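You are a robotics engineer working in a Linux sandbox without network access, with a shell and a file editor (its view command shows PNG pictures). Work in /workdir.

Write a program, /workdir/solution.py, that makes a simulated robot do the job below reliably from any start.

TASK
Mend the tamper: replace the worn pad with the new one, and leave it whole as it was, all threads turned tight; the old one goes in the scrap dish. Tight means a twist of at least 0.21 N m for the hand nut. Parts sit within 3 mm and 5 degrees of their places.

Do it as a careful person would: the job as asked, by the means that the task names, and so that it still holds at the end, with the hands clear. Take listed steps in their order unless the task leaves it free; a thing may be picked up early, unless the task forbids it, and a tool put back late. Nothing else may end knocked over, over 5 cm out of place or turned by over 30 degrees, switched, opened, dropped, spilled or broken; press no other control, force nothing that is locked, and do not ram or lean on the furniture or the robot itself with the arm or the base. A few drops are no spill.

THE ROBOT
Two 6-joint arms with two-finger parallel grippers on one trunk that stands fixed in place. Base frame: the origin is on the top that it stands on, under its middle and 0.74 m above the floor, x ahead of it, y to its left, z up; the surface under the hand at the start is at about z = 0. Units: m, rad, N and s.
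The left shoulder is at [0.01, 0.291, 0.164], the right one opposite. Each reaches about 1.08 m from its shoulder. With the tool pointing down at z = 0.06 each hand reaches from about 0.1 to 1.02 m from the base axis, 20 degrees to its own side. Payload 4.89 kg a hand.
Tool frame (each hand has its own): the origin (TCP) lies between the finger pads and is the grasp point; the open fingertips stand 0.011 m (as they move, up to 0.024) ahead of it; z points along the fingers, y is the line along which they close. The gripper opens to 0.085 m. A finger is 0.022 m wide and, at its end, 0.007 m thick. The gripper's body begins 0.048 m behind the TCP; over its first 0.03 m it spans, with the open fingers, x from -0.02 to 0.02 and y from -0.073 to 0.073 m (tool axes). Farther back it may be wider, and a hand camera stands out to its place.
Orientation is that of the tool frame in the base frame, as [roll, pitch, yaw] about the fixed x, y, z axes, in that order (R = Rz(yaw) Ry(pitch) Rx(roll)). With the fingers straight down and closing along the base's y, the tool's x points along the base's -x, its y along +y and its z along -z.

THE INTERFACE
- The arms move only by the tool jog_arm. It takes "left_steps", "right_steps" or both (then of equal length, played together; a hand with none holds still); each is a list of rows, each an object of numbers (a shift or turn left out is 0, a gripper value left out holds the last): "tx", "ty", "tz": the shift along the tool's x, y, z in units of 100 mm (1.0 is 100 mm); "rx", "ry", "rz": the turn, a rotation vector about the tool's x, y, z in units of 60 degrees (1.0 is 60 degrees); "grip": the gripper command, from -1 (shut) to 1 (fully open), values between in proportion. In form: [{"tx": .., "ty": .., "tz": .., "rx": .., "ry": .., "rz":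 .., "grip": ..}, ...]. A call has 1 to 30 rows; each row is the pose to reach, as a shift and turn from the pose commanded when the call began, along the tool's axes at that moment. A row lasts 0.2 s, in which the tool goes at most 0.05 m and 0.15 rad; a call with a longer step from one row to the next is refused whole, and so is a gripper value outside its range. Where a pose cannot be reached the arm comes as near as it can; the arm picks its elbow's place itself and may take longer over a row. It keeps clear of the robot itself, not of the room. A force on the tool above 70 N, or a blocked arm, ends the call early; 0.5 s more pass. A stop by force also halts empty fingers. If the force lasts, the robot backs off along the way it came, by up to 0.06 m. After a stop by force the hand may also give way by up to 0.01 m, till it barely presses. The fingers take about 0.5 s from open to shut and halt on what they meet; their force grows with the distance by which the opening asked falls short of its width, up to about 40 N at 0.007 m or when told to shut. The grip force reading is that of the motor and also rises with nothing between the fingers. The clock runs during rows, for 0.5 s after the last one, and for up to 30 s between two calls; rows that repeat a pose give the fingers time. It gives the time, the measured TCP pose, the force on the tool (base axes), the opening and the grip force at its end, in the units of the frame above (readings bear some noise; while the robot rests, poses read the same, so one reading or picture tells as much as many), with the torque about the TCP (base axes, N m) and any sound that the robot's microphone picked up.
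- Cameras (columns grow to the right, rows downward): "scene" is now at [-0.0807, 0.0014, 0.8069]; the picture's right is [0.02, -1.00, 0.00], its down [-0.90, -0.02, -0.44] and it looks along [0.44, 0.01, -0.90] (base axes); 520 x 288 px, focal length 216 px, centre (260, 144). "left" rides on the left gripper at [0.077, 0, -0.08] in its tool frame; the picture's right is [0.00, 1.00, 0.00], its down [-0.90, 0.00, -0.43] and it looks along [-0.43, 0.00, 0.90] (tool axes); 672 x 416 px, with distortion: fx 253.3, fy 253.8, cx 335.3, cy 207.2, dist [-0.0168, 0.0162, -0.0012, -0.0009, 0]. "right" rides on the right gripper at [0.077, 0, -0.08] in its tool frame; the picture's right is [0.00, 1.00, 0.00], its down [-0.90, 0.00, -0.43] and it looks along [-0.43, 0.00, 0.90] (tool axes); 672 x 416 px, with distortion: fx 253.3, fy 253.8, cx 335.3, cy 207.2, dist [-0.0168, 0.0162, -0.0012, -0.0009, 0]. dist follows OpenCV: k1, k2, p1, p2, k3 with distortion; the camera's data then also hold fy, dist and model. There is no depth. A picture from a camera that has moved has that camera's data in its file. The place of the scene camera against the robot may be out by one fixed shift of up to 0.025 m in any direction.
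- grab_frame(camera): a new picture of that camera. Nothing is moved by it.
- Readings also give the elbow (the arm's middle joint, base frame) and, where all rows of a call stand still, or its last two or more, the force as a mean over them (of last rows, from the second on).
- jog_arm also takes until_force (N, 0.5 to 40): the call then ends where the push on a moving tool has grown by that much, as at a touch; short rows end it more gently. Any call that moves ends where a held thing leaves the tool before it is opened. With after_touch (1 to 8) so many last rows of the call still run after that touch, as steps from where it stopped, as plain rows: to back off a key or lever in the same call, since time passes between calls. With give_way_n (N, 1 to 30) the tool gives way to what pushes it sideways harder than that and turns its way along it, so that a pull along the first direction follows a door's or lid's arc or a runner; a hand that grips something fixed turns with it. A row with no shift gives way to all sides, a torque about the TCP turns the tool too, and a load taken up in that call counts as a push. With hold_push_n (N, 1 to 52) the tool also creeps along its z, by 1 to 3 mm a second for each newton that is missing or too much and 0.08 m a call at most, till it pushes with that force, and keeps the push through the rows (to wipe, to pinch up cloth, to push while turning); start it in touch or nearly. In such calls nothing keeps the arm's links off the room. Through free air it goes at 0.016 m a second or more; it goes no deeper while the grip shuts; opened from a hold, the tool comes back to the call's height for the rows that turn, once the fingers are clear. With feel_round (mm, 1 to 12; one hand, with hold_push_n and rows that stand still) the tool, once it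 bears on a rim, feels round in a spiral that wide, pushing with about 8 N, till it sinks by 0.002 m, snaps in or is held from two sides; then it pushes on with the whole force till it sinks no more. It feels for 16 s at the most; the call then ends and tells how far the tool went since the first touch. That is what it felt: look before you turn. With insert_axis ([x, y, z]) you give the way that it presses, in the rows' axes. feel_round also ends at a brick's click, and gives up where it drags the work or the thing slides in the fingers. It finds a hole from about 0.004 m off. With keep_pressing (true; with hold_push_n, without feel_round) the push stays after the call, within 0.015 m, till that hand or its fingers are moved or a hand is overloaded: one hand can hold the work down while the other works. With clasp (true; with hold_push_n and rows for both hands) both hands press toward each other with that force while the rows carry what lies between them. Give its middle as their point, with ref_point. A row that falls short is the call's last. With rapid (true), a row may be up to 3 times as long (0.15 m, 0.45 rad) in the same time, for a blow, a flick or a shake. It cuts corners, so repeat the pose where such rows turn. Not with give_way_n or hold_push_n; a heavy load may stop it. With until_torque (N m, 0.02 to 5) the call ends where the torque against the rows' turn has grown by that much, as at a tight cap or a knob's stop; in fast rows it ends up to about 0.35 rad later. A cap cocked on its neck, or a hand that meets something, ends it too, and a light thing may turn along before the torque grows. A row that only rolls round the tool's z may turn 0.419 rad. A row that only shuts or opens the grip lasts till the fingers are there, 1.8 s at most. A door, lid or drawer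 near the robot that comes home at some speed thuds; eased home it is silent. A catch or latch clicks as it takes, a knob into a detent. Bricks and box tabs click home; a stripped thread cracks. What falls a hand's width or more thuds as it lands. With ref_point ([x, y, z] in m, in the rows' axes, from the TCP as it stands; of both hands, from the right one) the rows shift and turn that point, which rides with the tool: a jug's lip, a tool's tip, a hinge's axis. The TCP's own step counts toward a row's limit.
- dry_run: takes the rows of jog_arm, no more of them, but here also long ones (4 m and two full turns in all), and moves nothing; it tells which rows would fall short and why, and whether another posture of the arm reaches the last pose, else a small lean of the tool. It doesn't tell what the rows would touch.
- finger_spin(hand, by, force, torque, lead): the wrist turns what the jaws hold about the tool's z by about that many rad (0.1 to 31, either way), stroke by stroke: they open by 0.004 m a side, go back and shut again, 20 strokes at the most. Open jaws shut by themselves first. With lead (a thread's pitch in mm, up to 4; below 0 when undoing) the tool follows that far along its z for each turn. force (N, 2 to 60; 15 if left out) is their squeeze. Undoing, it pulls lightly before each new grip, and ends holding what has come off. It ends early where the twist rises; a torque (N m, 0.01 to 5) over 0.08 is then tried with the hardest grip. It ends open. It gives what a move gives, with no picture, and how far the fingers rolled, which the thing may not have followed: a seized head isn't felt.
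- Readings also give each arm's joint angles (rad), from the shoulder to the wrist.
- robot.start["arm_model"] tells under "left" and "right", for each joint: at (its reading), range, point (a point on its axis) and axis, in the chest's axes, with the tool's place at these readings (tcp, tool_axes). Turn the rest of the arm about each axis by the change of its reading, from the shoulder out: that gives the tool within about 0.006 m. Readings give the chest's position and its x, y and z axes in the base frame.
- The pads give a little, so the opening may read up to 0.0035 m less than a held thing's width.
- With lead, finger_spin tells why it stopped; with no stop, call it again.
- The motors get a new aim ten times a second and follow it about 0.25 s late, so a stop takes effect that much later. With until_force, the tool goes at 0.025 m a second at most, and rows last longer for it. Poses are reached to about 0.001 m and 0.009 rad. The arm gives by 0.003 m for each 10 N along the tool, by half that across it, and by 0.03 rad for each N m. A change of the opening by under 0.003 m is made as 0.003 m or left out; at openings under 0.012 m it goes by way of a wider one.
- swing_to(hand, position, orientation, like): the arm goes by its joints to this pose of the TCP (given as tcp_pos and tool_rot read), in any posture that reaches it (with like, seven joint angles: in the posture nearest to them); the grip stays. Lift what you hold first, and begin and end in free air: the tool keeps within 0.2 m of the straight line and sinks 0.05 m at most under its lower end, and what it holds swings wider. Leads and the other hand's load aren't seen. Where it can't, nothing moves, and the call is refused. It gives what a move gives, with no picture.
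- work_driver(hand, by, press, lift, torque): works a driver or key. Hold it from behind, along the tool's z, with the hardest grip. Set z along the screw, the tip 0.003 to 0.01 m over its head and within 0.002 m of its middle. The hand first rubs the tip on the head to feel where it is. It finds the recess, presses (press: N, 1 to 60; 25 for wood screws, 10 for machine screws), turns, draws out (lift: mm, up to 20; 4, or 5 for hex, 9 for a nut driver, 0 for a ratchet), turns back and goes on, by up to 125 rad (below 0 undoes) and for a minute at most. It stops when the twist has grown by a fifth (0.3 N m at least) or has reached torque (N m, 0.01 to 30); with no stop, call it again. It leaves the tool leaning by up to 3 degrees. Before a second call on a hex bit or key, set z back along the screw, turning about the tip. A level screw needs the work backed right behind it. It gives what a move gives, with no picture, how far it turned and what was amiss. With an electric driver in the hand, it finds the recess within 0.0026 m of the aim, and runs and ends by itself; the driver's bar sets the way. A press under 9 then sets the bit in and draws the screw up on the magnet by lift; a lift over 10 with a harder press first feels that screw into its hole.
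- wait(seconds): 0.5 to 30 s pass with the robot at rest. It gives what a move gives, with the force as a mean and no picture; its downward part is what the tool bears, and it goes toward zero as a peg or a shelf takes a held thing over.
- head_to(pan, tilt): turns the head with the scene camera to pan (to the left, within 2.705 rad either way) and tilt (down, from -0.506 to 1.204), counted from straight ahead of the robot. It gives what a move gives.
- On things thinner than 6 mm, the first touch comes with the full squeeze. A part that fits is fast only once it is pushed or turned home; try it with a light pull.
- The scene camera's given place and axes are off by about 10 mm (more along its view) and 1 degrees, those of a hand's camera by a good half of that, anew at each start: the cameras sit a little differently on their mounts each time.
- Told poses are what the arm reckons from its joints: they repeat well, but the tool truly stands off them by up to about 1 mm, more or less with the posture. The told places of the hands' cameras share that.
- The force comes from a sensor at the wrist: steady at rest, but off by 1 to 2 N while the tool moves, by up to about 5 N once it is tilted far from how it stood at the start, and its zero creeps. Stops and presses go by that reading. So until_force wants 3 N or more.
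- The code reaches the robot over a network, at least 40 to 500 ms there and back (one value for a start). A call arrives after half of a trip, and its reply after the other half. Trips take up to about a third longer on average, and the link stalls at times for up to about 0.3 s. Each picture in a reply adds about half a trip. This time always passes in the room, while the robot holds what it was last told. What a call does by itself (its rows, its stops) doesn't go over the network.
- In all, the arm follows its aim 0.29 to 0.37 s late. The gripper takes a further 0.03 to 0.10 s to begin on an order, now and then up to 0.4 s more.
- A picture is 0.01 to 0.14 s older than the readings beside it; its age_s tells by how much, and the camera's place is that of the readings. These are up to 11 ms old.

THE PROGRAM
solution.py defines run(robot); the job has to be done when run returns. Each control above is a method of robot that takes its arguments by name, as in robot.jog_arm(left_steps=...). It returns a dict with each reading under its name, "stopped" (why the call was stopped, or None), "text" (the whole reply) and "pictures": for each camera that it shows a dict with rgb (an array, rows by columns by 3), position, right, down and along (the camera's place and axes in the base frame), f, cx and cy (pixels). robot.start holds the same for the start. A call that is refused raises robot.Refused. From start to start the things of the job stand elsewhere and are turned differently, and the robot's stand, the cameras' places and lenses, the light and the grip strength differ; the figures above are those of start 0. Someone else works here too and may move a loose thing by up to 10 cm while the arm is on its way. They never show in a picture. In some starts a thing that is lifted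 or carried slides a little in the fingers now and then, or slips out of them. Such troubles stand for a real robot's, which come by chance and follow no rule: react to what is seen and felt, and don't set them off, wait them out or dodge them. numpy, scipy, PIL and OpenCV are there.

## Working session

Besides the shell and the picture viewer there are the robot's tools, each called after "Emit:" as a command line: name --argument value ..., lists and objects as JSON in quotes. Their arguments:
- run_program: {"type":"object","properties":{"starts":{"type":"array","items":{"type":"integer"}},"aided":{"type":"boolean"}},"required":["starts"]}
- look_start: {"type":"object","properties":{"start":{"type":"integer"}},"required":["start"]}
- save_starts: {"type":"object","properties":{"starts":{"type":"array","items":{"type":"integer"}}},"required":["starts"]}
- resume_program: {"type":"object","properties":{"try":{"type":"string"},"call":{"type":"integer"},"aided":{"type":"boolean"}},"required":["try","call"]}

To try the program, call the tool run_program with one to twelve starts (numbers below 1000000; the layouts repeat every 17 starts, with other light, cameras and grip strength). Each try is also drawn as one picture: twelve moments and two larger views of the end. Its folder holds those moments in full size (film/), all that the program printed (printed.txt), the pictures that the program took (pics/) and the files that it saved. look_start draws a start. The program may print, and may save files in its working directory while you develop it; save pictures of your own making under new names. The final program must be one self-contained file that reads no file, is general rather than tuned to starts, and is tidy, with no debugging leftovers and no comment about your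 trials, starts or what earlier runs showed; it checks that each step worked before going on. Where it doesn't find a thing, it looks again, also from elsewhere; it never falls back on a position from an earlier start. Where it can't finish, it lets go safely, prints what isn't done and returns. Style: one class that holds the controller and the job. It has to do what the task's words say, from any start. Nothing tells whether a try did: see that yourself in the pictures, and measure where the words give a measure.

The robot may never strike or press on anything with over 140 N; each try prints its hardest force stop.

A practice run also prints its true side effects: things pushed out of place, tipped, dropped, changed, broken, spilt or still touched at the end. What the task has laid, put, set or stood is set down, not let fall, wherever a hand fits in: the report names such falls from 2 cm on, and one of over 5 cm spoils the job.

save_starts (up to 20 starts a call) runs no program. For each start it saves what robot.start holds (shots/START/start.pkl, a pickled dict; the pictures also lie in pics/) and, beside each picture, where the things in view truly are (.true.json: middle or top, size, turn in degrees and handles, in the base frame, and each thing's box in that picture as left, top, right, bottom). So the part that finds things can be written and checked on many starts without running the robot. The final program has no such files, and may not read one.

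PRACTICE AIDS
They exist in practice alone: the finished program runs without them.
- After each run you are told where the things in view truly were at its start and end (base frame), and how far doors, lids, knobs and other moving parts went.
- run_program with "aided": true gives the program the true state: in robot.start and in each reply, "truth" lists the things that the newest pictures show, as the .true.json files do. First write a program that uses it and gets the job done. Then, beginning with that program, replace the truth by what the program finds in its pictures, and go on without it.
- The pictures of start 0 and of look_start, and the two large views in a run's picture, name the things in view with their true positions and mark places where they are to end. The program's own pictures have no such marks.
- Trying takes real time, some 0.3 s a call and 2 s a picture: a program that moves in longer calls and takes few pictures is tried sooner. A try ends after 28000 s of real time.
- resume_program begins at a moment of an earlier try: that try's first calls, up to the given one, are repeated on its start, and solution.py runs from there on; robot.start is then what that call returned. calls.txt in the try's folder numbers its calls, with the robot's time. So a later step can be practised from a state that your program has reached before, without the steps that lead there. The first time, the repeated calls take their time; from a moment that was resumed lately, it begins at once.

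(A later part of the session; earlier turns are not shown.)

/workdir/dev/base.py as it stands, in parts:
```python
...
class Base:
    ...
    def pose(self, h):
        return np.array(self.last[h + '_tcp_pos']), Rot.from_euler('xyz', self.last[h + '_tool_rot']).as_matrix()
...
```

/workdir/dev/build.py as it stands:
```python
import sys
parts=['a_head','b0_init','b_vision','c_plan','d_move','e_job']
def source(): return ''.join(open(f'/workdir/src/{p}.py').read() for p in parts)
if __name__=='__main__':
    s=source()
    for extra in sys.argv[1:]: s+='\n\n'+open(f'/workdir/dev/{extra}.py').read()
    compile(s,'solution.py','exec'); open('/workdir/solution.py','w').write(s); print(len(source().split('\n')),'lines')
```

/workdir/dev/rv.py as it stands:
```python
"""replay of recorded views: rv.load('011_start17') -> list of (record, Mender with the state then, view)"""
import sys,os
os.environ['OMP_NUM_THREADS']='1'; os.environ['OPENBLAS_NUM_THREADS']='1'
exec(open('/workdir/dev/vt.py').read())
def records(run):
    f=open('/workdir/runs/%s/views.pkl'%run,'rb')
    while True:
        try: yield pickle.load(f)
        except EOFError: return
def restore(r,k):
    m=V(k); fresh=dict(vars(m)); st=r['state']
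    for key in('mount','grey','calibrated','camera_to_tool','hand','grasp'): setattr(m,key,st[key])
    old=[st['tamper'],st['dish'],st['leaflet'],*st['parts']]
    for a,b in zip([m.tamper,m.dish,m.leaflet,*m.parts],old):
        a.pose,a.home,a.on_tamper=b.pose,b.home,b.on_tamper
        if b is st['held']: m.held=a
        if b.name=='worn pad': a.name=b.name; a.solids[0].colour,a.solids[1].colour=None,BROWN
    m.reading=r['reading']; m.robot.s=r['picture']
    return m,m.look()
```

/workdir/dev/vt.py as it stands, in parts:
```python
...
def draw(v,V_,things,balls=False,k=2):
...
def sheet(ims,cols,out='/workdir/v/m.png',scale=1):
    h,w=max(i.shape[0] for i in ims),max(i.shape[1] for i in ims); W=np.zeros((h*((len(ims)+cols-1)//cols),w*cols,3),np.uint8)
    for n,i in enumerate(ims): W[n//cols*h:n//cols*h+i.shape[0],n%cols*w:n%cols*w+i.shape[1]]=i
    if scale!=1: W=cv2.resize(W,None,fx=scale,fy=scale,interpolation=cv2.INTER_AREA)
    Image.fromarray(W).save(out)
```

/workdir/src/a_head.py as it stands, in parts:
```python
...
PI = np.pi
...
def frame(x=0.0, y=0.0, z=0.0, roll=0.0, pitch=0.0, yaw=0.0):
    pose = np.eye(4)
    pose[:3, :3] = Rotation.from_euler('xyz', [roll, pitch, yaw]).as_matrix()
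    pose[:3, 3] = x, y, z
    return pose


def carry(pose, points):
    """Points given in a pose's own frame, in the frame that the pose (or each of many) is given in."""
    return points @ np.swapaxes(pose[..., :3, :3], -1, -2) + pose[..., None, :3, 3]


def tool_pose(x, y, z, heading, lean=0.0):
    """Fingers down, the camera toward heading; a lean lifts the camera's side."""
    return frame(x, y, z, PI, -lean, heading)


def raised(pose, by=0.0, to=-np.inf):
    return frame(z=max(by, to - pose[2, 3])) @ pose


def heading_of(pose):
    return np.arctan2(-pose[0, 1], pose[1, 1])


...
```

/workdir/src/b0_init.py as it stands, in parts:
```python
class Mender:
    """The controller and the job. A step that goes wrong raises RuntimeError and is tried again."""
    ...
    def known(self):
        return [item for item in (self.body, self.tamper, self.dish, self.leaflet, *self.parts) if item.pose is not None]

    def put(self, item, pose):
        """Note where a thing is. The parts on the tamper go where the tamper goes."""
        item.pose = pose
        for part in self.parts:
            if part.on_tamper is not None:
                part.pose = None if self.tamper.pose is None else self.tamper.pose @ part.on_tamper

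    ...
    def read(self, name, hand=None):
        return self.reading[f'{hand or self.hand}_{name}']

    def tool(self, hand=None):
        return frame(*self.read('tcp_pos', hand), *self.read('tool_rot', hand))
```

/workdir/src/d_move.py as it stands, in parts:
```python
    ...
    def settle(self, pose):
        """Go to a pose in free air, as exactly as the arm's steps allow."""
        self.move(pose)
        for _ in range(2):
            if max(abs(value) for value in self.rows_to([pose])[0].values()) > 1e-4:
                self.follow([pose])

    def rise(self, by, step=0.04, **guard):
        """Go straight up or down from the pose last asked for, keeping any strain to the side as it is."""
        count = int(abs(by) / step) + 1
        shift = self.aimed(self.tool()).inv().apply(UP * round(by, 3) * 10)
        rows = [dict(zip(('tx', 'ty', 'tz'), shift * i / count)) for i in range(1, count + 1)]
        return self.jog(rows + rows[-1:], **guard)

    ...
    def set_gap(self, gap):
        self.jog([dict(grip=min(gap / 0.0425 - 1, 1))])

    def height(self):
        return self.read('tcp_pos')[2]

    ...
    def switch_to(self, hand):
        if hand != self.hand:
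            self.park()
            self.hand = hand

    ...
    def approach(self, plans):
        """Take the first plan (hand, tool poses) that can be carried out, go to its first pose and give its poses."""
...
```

View /workdir/v/m.png

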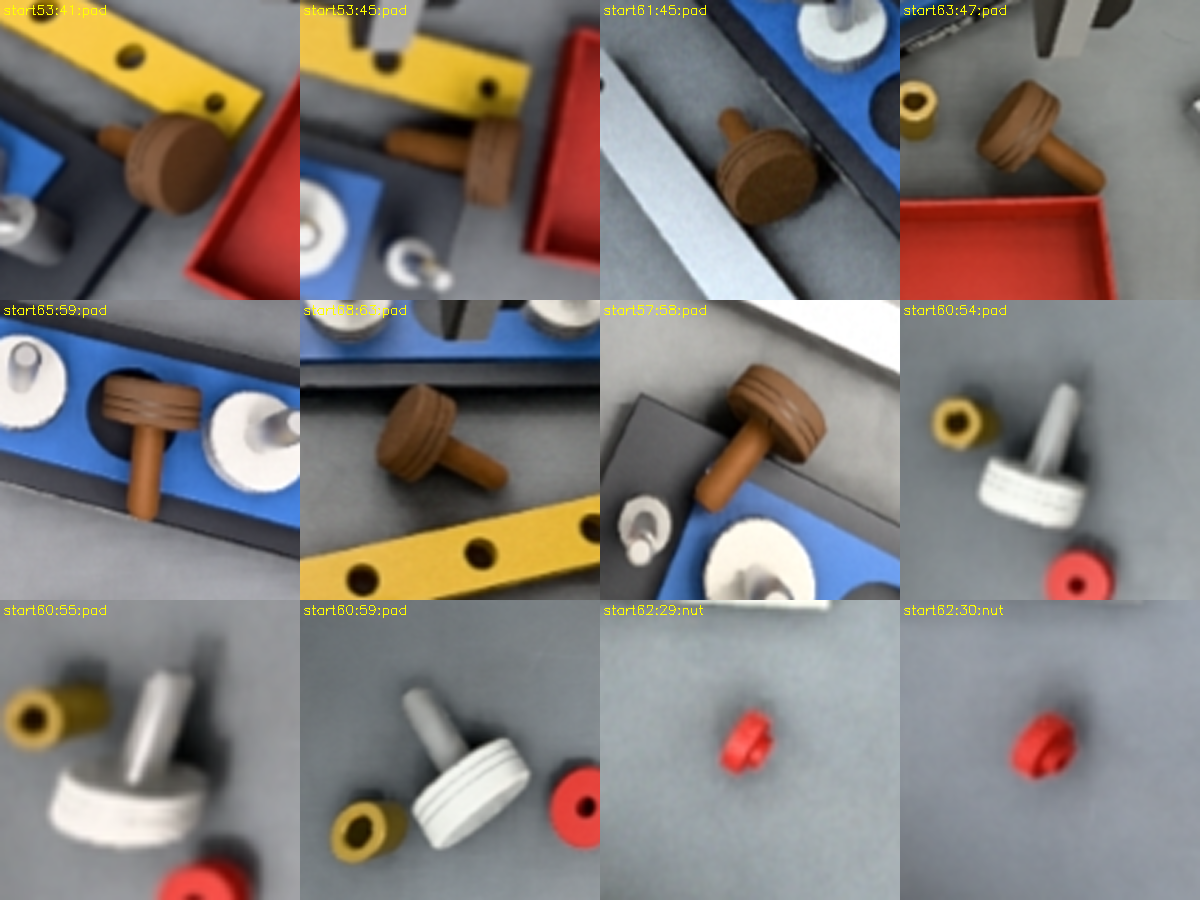

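```bash
cd /workdir; cat > dev/t16.py <<'EOF'
exec(open('/workdir/dev/rv.py').read())
run=sys.argv[1]; k=int(run.split('start')[1]); R=list(records(run)); ims=[]
for i in map(int,sys.argv[2:]):
    m,v=restore(R[i],k); ims.append(draw(v,m,m.known(),k=1))
    print(i,[(t['name'],t['centre'],t['yaw'],t['tilt']) for t in R[i]['truth'] or [] if 'centre' in t])
print([(p.name,np.round(p.pose[:3,3],4),round(np.degrees(heading_of(p.pose)))) for p in m.known()])
sheet(ims,2)
EOF
python3 dev/t16.py 016_start70 47 48 50 51
```

```text
47 [('setting plate', [0.278, 0.046, 0.059], -106.0, 0), ('pad', [0.3, 0.127, 0.046], -106.0, 0), ('pad', [0.285, 0.073, 0.046], -106.0, 0), ('pad', [0.27, 0.348, 0.031], 84.0, 0), ('pad', [0.255, -0.034, 0.046], -106.0, 0), ('guide bar', [0.278, 0.047, 0.058], -106.0, 0), ('top bar', [0.164, 0.072, 0.007], -106.0, 0), ('spacer', [0.32, 0.229, 0.012], -124.0, 0), ('hand nut', [0.381, 0.265, 0.009], 27.0, 0), ('hand nut', [0.403, -0.119, 0.009], 180.0, 0), ('worn pad', [0.27, 0.02, 0.046], -106.0, 0), ('tamper leaflet', [0.528, 0.144, 0.133], -93.0, 0)]
48 [('setting plate', [0.278, 0.046, 0.059], -106.0, 0), ('pad', [0.3, 0.127, 0.046], -106.0, 0), ('pad', [0.285, 0.073, 0.046], -106.0, 0), ('pad', [0.27, 0.348, 0.031], 84.0, 0), ('pad', [0.255, -0.034, 0.046], -106.0, 0), ('guide bar', [0.278, 0.047, 0.058], -106.0, 0), ('top bar', [0.164, 0.072, 0.007], -106.0, 0), ('spacer', [0.32, 0.229, 0.012], -124.0, 0), ('hand nut', [0.381, 0.265, 0.009], 27.0, 0), ('hand nut', [0.403, -0.119, 0.009], 180.0, 0), ('worn pad', [0.27, 0.02, 0.046], -106.0, 0), ('tamper leaflet', [0.528, 0.144, 0.133], -93.0, 0)]
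50 [('setting plate', [0.278, 0.046, 0.059], -106.0, 0), ('pad', [0.3, 0.127, 0.046], -106.0, 0), ('pad', [0.285, 0.073, 0.046], -106.0, 0), ('pad', [0.27, 0.348, 0.031], 84.0, 0), ('pad', [0.255, -0.034, 0.046], -106.0, 0), ('guide bar', [0.278, 0.047, 0.058], -106.0, 0), ('top bar', [0.164, 0.072, 0.007], -106.0, 0), ('spacer', [0.32, 0.229, 0.012], -124.0, 0), ('spacer', [0.241, -0.084, 0.076], -103.0, 0), ('hand nut', [0.381, 0.265, 0.009], 27.0, 0), ('hand nut', [0.403, -0.119, 0.009], 180.0, 0), ('worn pad', [0.27, 0.02, 0.046], -106.0, 0), ('tamper leaflet', [0.528, 0.144, 0.133], -93.0, 0)]
51 [('setting plate', [0.278, 0.046, 0.059], -106.0, 0), ('pad', [0.3, 0.127, 0.046], -106.0, 0), ('pad', [0.285, 0.073, 0.046], -106.0, 0), ('pad', [0.27, 0.348, 0.031], 84.0, 0), ('pad', [0.255, -0.034, 0.046], -106.0, 0), ('guide bar', [0.278, 0.047, 0.058], -106.0, 0), ('top bar', [0.164, 0.072, 0.007], -106.0, 0), ('spacer', [0.32, 0.229, 0.012], -124.0, 0), ('hand nut', [0.381, 0.265, 0.009], 27.0, 0), ('hand nut', [0.403, -0.119, 0.009], 180.0, 0), ('worn pad', [0.27, 0.02, 0.046], -106.0, 0), ('tamper leaflet', [0.528, 0.144, 0.133], -93.0, 0)]
[('robot', array([0., 0., 0.]), 0), ('tamper', array([0.2776, 0.046 , 0.    ]), -106), ('scrap dish', array([ 0.2806, -0.2262,  0.    ]), -101), ('leaflet', array([5.299e-01, 1.435e-01, 5.000e-04]), -93), ('new pad', array([0.2702, 0.3472, 0.    ]), 0), ('pad', array([0.3004, 0.1268, 0.015 ]), -106), ('pad', array([0.2852, 0.0729, 0.015 ]), -106), ('pad', array([0.2699, 0.019 , 0.015 ]), -106), ('pad', array([ 0.2547, -0.0349,  0.015 ]), -106), ('guide bar', array([0.2776, 0.046 , 0.052 ]), -106), ('spacer', array([0.3198, 0.2285, 0.    ]), 0), ('spacer', array([ 0.2408, -0.0839,  0.064 ]), -106), ('top bar', array([0.164, 0.072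, 0.   ]), -105), ('hand nut', array([0.38 , 0.264, 0.   ]), 0), ('hand nut', array([ 0.404, -0.12 ,  0.   ]), 30)]
```

View /workdir/v/m.png

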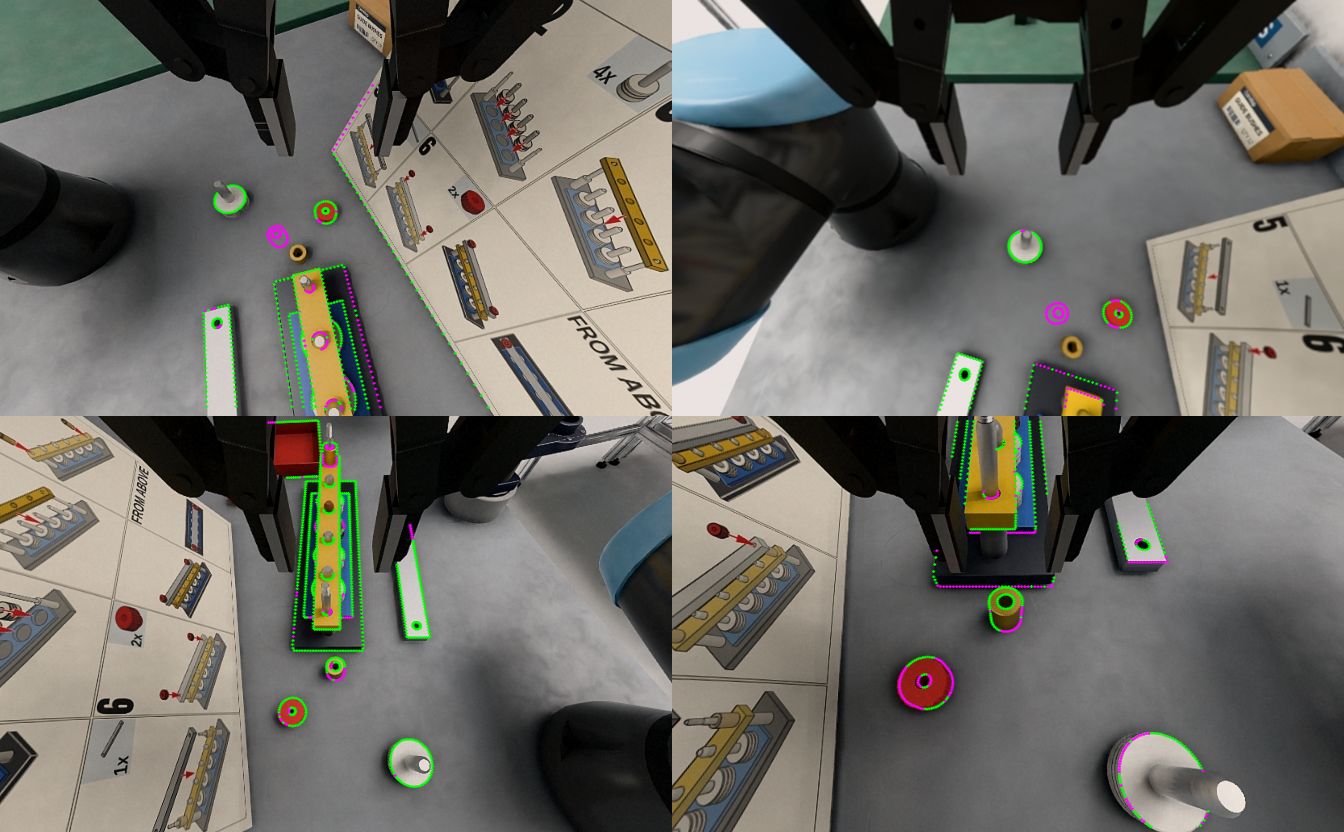

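```bash
cd /workdir; grep "until_force': 8" runs/016_start70/raw.txt | tail -8 | cut -c1-420; ls runs/016_start70 runs/016_start70/film | head -60; awk '$1>=562' runs/016_start70/log.txt | grep "until_force=8\|LOOK" | cut -c1-160
```

```text
280 477.9 jog_arm left 9 {'tz': 0.72} {'until_force': 8} [0.3141, 0.1766, 0.091] [3.14, 0.003, -1.848] [-0.3, -0.2, -0.1] [0.02, -0.06, -0.01] 0.0403 0.0  
309 546.5 jog_arm left 7 {'tz': 0.6} {'until_force': 8} [0.3203, 0.2283, 0.0346] [3.14, 0.01, 1.29] [-0.1, -0.5, 1.2] [-0.04, -0.03, -0.02] 0.0399 0.1 stopped in row 7 (left hand): the force on the tool changed by as much as was asked; the commanded pose now lies on the row's line, as far along as the tool got 
319 562.2 jog_arm left 8 {'tz': 0.6} {'until_force': 8} [0.32, 0.2285, 0.0349] [3.135, 0.014, 1.286] [-1.3, 0.1, -0.2] [-0.02, -0.21, 0.0] 0.0399 0.0 stopped in row 8 (left hand): the force on the tool passed its limit at 70 N (the readings are from after the stop); the commanded pose is now the measured one 
331 580.7 jog_arm left 7 {'tz': 0.6} {'until_force': 8} [0.3192, 0.2284, 0.0352] [-3.138, 0.0, 1.819] [-0.9, 0.4, 0.0] [-0.06, -0.15, -0.01] 0.0399 0.1 stopped in row 7 (left hand): the force on the tool changed by as much as was asked; the commanded pose now lies on the row's line, as far along as the tool got 
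343 598.6 jog_arm left 8 {'tz': 0.6} {'until_force': 8} [0.319, 0.2283, 0.0349] [-3.136, 0.007, 1.815] [-0.3, -0.3, 0.7] [-0.07, -0.06, -0.01] 0.0399 0.1 stopped in row 8 (left hand): the force on the tool changed by as much as was asked; the commanded pose now lies on the row's line, as far along as the tool got 
355 617.2 jog_arm left 8 {'tz': 0.6} {'until_force': 8} [0.3199, 0.2279, 0.0343] [3.129, 0.016, 1.29] [-0.1, 0.1, -0.4] [-0.01, -0.03, 0.0] 0.0399 0.1 stopped in row 8 (left hand): the force on the tool changed by as much as was asked; the commanded pose now lies on the row's line, as far along as the tool got 
366 634.8 jog_arm left 8 {'tz': 0.6} {'until_force': 8} [0.3192, 0.2287, 0.0342] [-3.142, 0.021, 1.808] [-1.0, 0.0, -0.1] [0.0, -0.15, -0.01] 0.0399 0.1 stopped in row 8 (left hand): the force on the tool changed by as much as was asked; the commanded pose now lies on the row's line, as far along as the tool got 
376 651.3 jog_arm left 7 {'tz': 0.6} {'until_force': 8} [0.32, 0.2279, 0.0348] [3.139, 0.007, 1.291] [-3.5, 1.7, 3.7] [-0.36, -0.35, -0.13] 0.0399 0.1 stopped in row 7 (left hand): the force on the tool changed by as much as was asked; the commanded pose now lies on the row's line, as far along as the tool got 
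runs/016_start70:
calls.txt
film
film.png
log.txt
pics
printed.txt
raw.txt
solution.py
state_131.pkl
state_159.pkl
state_211.pkl
state_241.pkl
state_254.pkl
state_272.pkl
state_286.pkl
state_311.pkl
state_321.pkl
state_333.pkl
state_345.pkl
state_357.pkl
state_368.pkl
state_83.pkl
views.pkl

runs/016_start70/film:
00_0s.png
01_26s.png
02_67s.png
03_93s.png
04_122s.png
05_154s.png
06_211s.png
07_270s.png
08_336s.png
09_422s.png
10_555s.png
11_663s.png
 562.2   rise(-0.0603, 0.01, until_force=8) -> True left <0.3200 0.2285 0.0349 h-106.3 t0.9> F [-1.3, 0.1, -0.2] T 0.0 g 0.0399
 572.3   LOOK 54 call 325 
 574.1   LOOK 55 call 327 
 580.7   rise(-0.0599, 0.01, until_force=8) -> True left <0.3192 0.2284 0.0352 h-75.8 t0.2> F [-0.9, 0.4, 0.0] T -0.01 g 0.0399
 590.2   LOOK 56 call 337 
 592.0   LOOK 57 call 339 
 598.6   rise(-0.0604, 0.01, until_force=8) -> True left <0.3190 0.2283 0.0349 h-76.0 t0.5> F [-0.3, -0.3, 0.7] T -0.01 g 0.0399
 608.7   LOOK 58 call 349 
 610.6   LOOK 59 call 351 
 617.2   rise(-0.0604, 0.01, until_force=8) -> True left <0.3199 0.2279 0.0343 h-106.1 t1.2> F [-0.1, 0.1, -0.4] T 0.0 g 0.0399
 627.4   LOOK 60 call 361 
 629.2   LOOK 61 call 363 
 634.8   rise(-0.0601, 0.01, until_force=8) -> True left <0.3192 0.2287 0.0342 h-76.4 t1.2> F [-1.0, 0.0, -0.1] T -0.01 g 0.0399
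 645.0   LOOK 62 call 372 
 646.9   LOOK 63 call 374 
 651.3   rise(-0.0596, 0.01, until_force=8) -> True left <0.3200 0.2279 0.0348 h-106.0 t0.4> F [-3.5, 1.7, 3.7] T -0.13 g 0.0399
```

```bash
cd /workdir; python3 -c "
from PIL import Image
import glob
fs=['runs/016_start70/film/10_555s.png','runs/016_start70/film/09_422s.png','runs/016_start70/film/06_211s.png','runs/016_start70/film/07_270s.png']
ims=[Image.open(f).convert('RGB') for f in fs]; print([i.size for i in ims])
w,h=ims[0].size; W=Image.new('RGB',(2*w,2*h))
for n,i in enumerate(ims): W.paste(i,(n%2*w,n//2*h))
W.save('v/m.png')"
```

```text
[(640, 400), (640, 400), (640, 400), (640, 400)]
```

View /workdir/v/m.png

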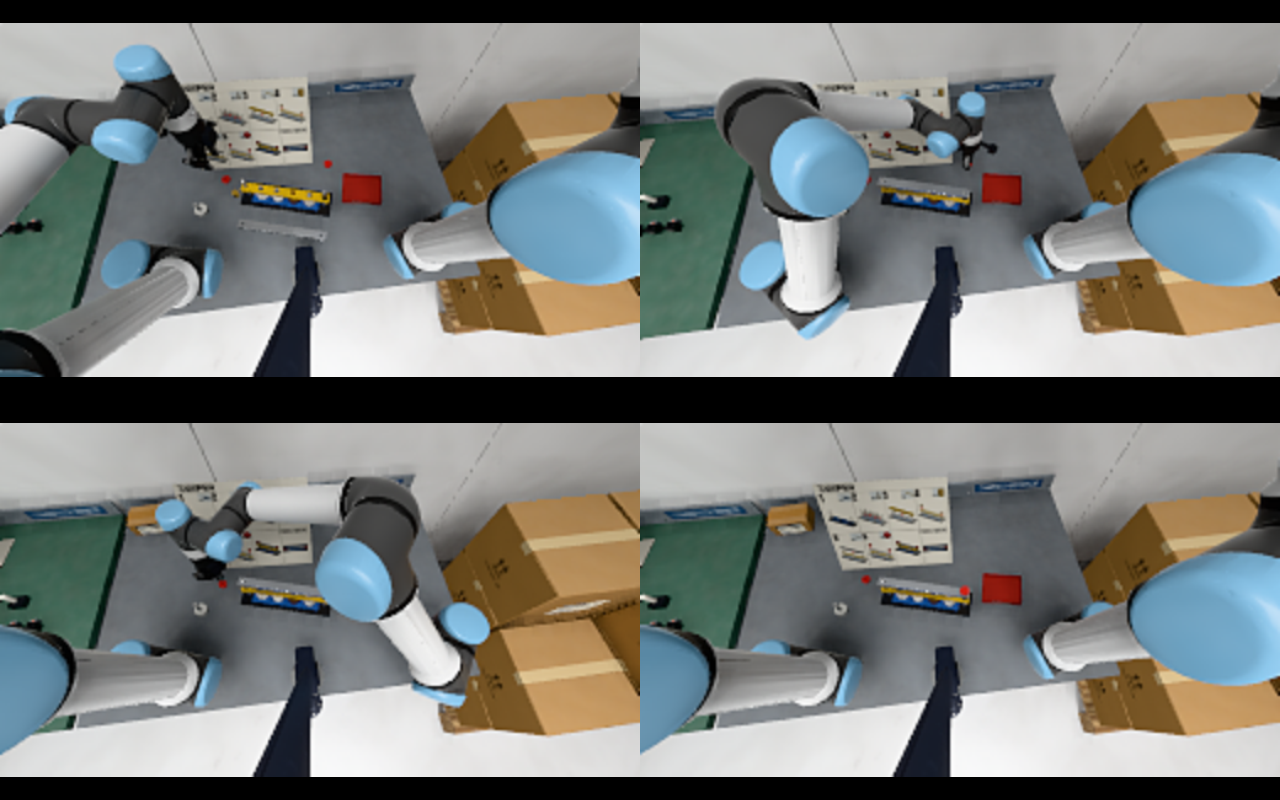

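```bash
cd /workdir; cat > dev/xprobe.py <<'EOF'
def run(robot):
    """Practice only: feels out the gripper's body against a nut."""
    m = Mender(robot)
    T = {t['name']: t for t in robot.start['truth'] if 'centre' in t}
    tp = lambda t: frame(*t['centre'][:2], yaw=np.radians(t['yaw']))
    m.put(m.tamper, tp(T['setting plate'])); m.leaflet.pose = tp(T['tamper leaflet'])
    m.switch_to('right'); m.switch_to('left')
    nut = max(m.nuts, key=lambda n: n.pose[1, 3]); c = nut.pose[:2, 3]
    d = c - m.tamper.pose[:2, 3]; d /= norm(d); a = np.arctan2(d[1], d[0])
    print(c, d)
    for phi in (180, 150, 120, 90, 45, 0):
        h = a + PI - np.radians(phi) * -1 if phi else a + PI
        for rho in (0.036, 0.044, 0.05, 0.056, 0.062, 0.07, 0.08, 0.09, 0.1, 0.11, 0.12):
            if phi <= 120 and phi > 45 and rho < 0.044: continue
            if phi <= 45 and rho in (0.044, 0.056): continue
            p = c + d * (0.015 + rho)
            top = tool_pose(*p, 0.1, h)
            if rho < 0.045 and (rho < 0.04 or 45 < phi <= 120):
                if not m.approach([('left', [raised(top, to=0.17)])]): print('no way', phi); break
                m.set_gap(0.04)
            m.settle(top)
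            m.rise(-0.02, 0.01, until_force=5)
            hit = m.rise(0.027 - m.height(), 0.002, until_force=4)
            loc = carry(inv(m.tool()), np.array([[*(c + d * 0.015), 0.119]]))[0]
            print(phi, rho, hit, np.round(loc, 4), m.read('wrist_force'), m.read('ft_torque'), flush=True)
            m.rise(0.1 - m.height())
            if not hit and (phi > 45 or rho > 0.095): break
EOF
python3 dev/build.py xprobe
```

```text
1259 lines
```

Emit:
run_program --starts '[70]' --aided true

```text
start 70: the program ran to its end; ended at 303 s after 149 calls; force stops 0; side effects: none; picture: runs/017_start70/film.png
truly, at the start (base frame, m): setting plate middle [0.278, 0.047, 0.059], turned -106.0 degrees; pad middle [0.301, 0.127, 0.046], turned -106.0 degrees; pad middle [0.286, 0.073, 0.046], turned -106.0 degrees; pad middle [0.27, 0.348, 0.031], turned 84.0 degrees; pad middle [0.255, -0.034, 0.046], turned -106.0 degrees; guide bar middle [0.278, 0.047, 0.058], turned -106.0 degrees; top bar middle [0.278, 0.047, 0.095], turned -106.0 degrees; hand nut middle [0.314, 0.176, 0.11], turned -106.0 degrees; hand nut middle [0.241, -0.083, 0.11], turned -106.0 degrees; worn pad middle [0.27, 0.02, 0.046], turned -106.0 degrees; scrap dish top [0.281, -0.226, 0.004], turned -101.0 degrees; tamper leaflet middle [0.528, 0.144, 0.133], turned -93.0 degrees; scrap dish middle [0.281, -0.226, 0.013], turned -101.0 degrees
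truly, at the end (base frame, m): setting plate middle [0.278, 0.047, 0.059], turned -106.0 degrees; pad middle [0.301, 0.127, 0.046], turned -106.0 degrees; pad middle [0.286, 0.073, 0.046], turned -106.0 degrees; pad middle [0.27, 0.348, 0.031], turned 84.0 degrees; pad middle [0.255, -0.034, 0.046], turned -106.0 degrees; guide bar middle [0.278, 0.047, 0.058], turned -106.0 degrees; top bar middle [0.278, 0.047, 0.095], turned -106.0 degrees; hand nut middle [0.314, 0.176, 0.11], turned -106.0 degrees; hand nut middle [0.241, -0.083, 0.11], turned -106.0 degrees; worn pad middle [0.27, 0.02, 0.046], turned -106.0 degrees; scrap dish top [0.281, -0.226, 0.004], turned -101.0 degrees; tamper leaflet middle [0.528, 0.144, 0.133], turned -93.0 degrees
[0.31521104 0.17677033] [0.27563736 0.9612617 ]
180 0.036 True [-0.0359 -0.     -0.0829] [0.6, 0.1, 0.8] [-0.02, 0.07, 0.02]
180 0.044 True [-0.0434  0.0006 -0.083 ] [-0.2, 0.1, 1.6] [-0.01, -0.03, 0.0]
180 0.05 True [-0.0503 -0.0011 -0.083 ] [0.1, -0.1, 1.1] [-0.01, 0.02, 0.0]
180 0.056 False [-0.0564 -0.0005 -0.0921] [-0.6, 0.2, 0.1] [-0.03, -0.09, 0.01]
150 0.036 True [-0.0321  0.0178 -0.0828] [-0.1, 0.3, 1.1] [-0.05, -0.03, 0.0]
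150 0.044 True [-0.0371  0.0218 -0.0829] [-0.6, 0.2, 0.5] [-0.03, -0.1, -0.01]
150 0.05 False [-0.0426  0.0253 -0.0912] [-0.1, 0.1, 0.0] [-0.01, -0.01, 0.01]
120 0.044 True [-0.0222  0.0383 -0.0391] [-0.6, 0.3, 1.1] [-0.04, -0.1, -0.01]
120 0.05 True [-0.0236  0.0434 -0.0396] [-0.5, 0.9, 0.8] [-0.14, -0.07, 0.01]
120 0.056 False [-0.0277  0.0484 -0.0918] [-0.5, -0.3, 0.8] [0.03, -0.08, 0.0]
no way 90
45 0.036 True [ 0.0264  0.0258 -0.0874] [-0.4, 0.0, 0.4] [0.05, -0.09, 0.0]
45 0.05 False [ 0.0342  0.0356 -0.0929] [-0.7, -0.4, 0.2] [0.05, -0.1, -0.02]
45 0.062 False [ 0.0441  0.0441 -0.0921] [0.0, 0.3, 0.1] [-0.04, -0.01, -0.01]
45 0.07 False [ 0.0479  0.0497 -0.0925] [-0.7, -0.2, 0.3] [0.03, -0.1, -0.01]
45 0.08 False [ 0.0573  0.0557 -0.0924] [-0.6, 0.0, 0.4] [0.01, -0.1, 0.0]
45 0.09 False [ 0.0628  0.0647 -0.0924] [-0.3, -0.6, -0.1] [0.08, -0.05, 0.0]
45 0.1 False [ 0.0705  0.0713 -0.092 ] [-0.6, 0.0, 0.8] [0.0, -0.09, 0.0]
0 0.036 False [ 0.0356  0.0002 -0.0923] [-0.7, 0.0, 1.5] [-0.05, -0.1, -0.02]
0 0.05 True [ 0.0498  0.0005 -0.086 ] [-0.9, -1.3, 0.4] [0.14, -0.13, 0.02]
0 0.062 True [ 0.0618 -0.0003 -0.0829] [-1.3, -0.1, 1.2] [-0.03, -0.19, -0.02]
0 0.07 True [ 0.0699  0.0008 -0.0826] [-0.4, 0.2, 0.5] [-0.03, -0.08, 0.0]
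0 0.08 True [ 0.0803 -0.0006 -0.0828] [-1.2, 0.2, 0.1] [-0.03, -0.18, 0.01]
0 0.09 False [ 0.0904  0.0002 -0.0925] [0.0, -0.4, -0.1] [0.03, -0.01, -0.01]
0 0.1 False [ 0.1002 -0.0003 -0.0914] [-0.6, 0.3, 0.2] [-0.06, -0.11, -0.01]
```

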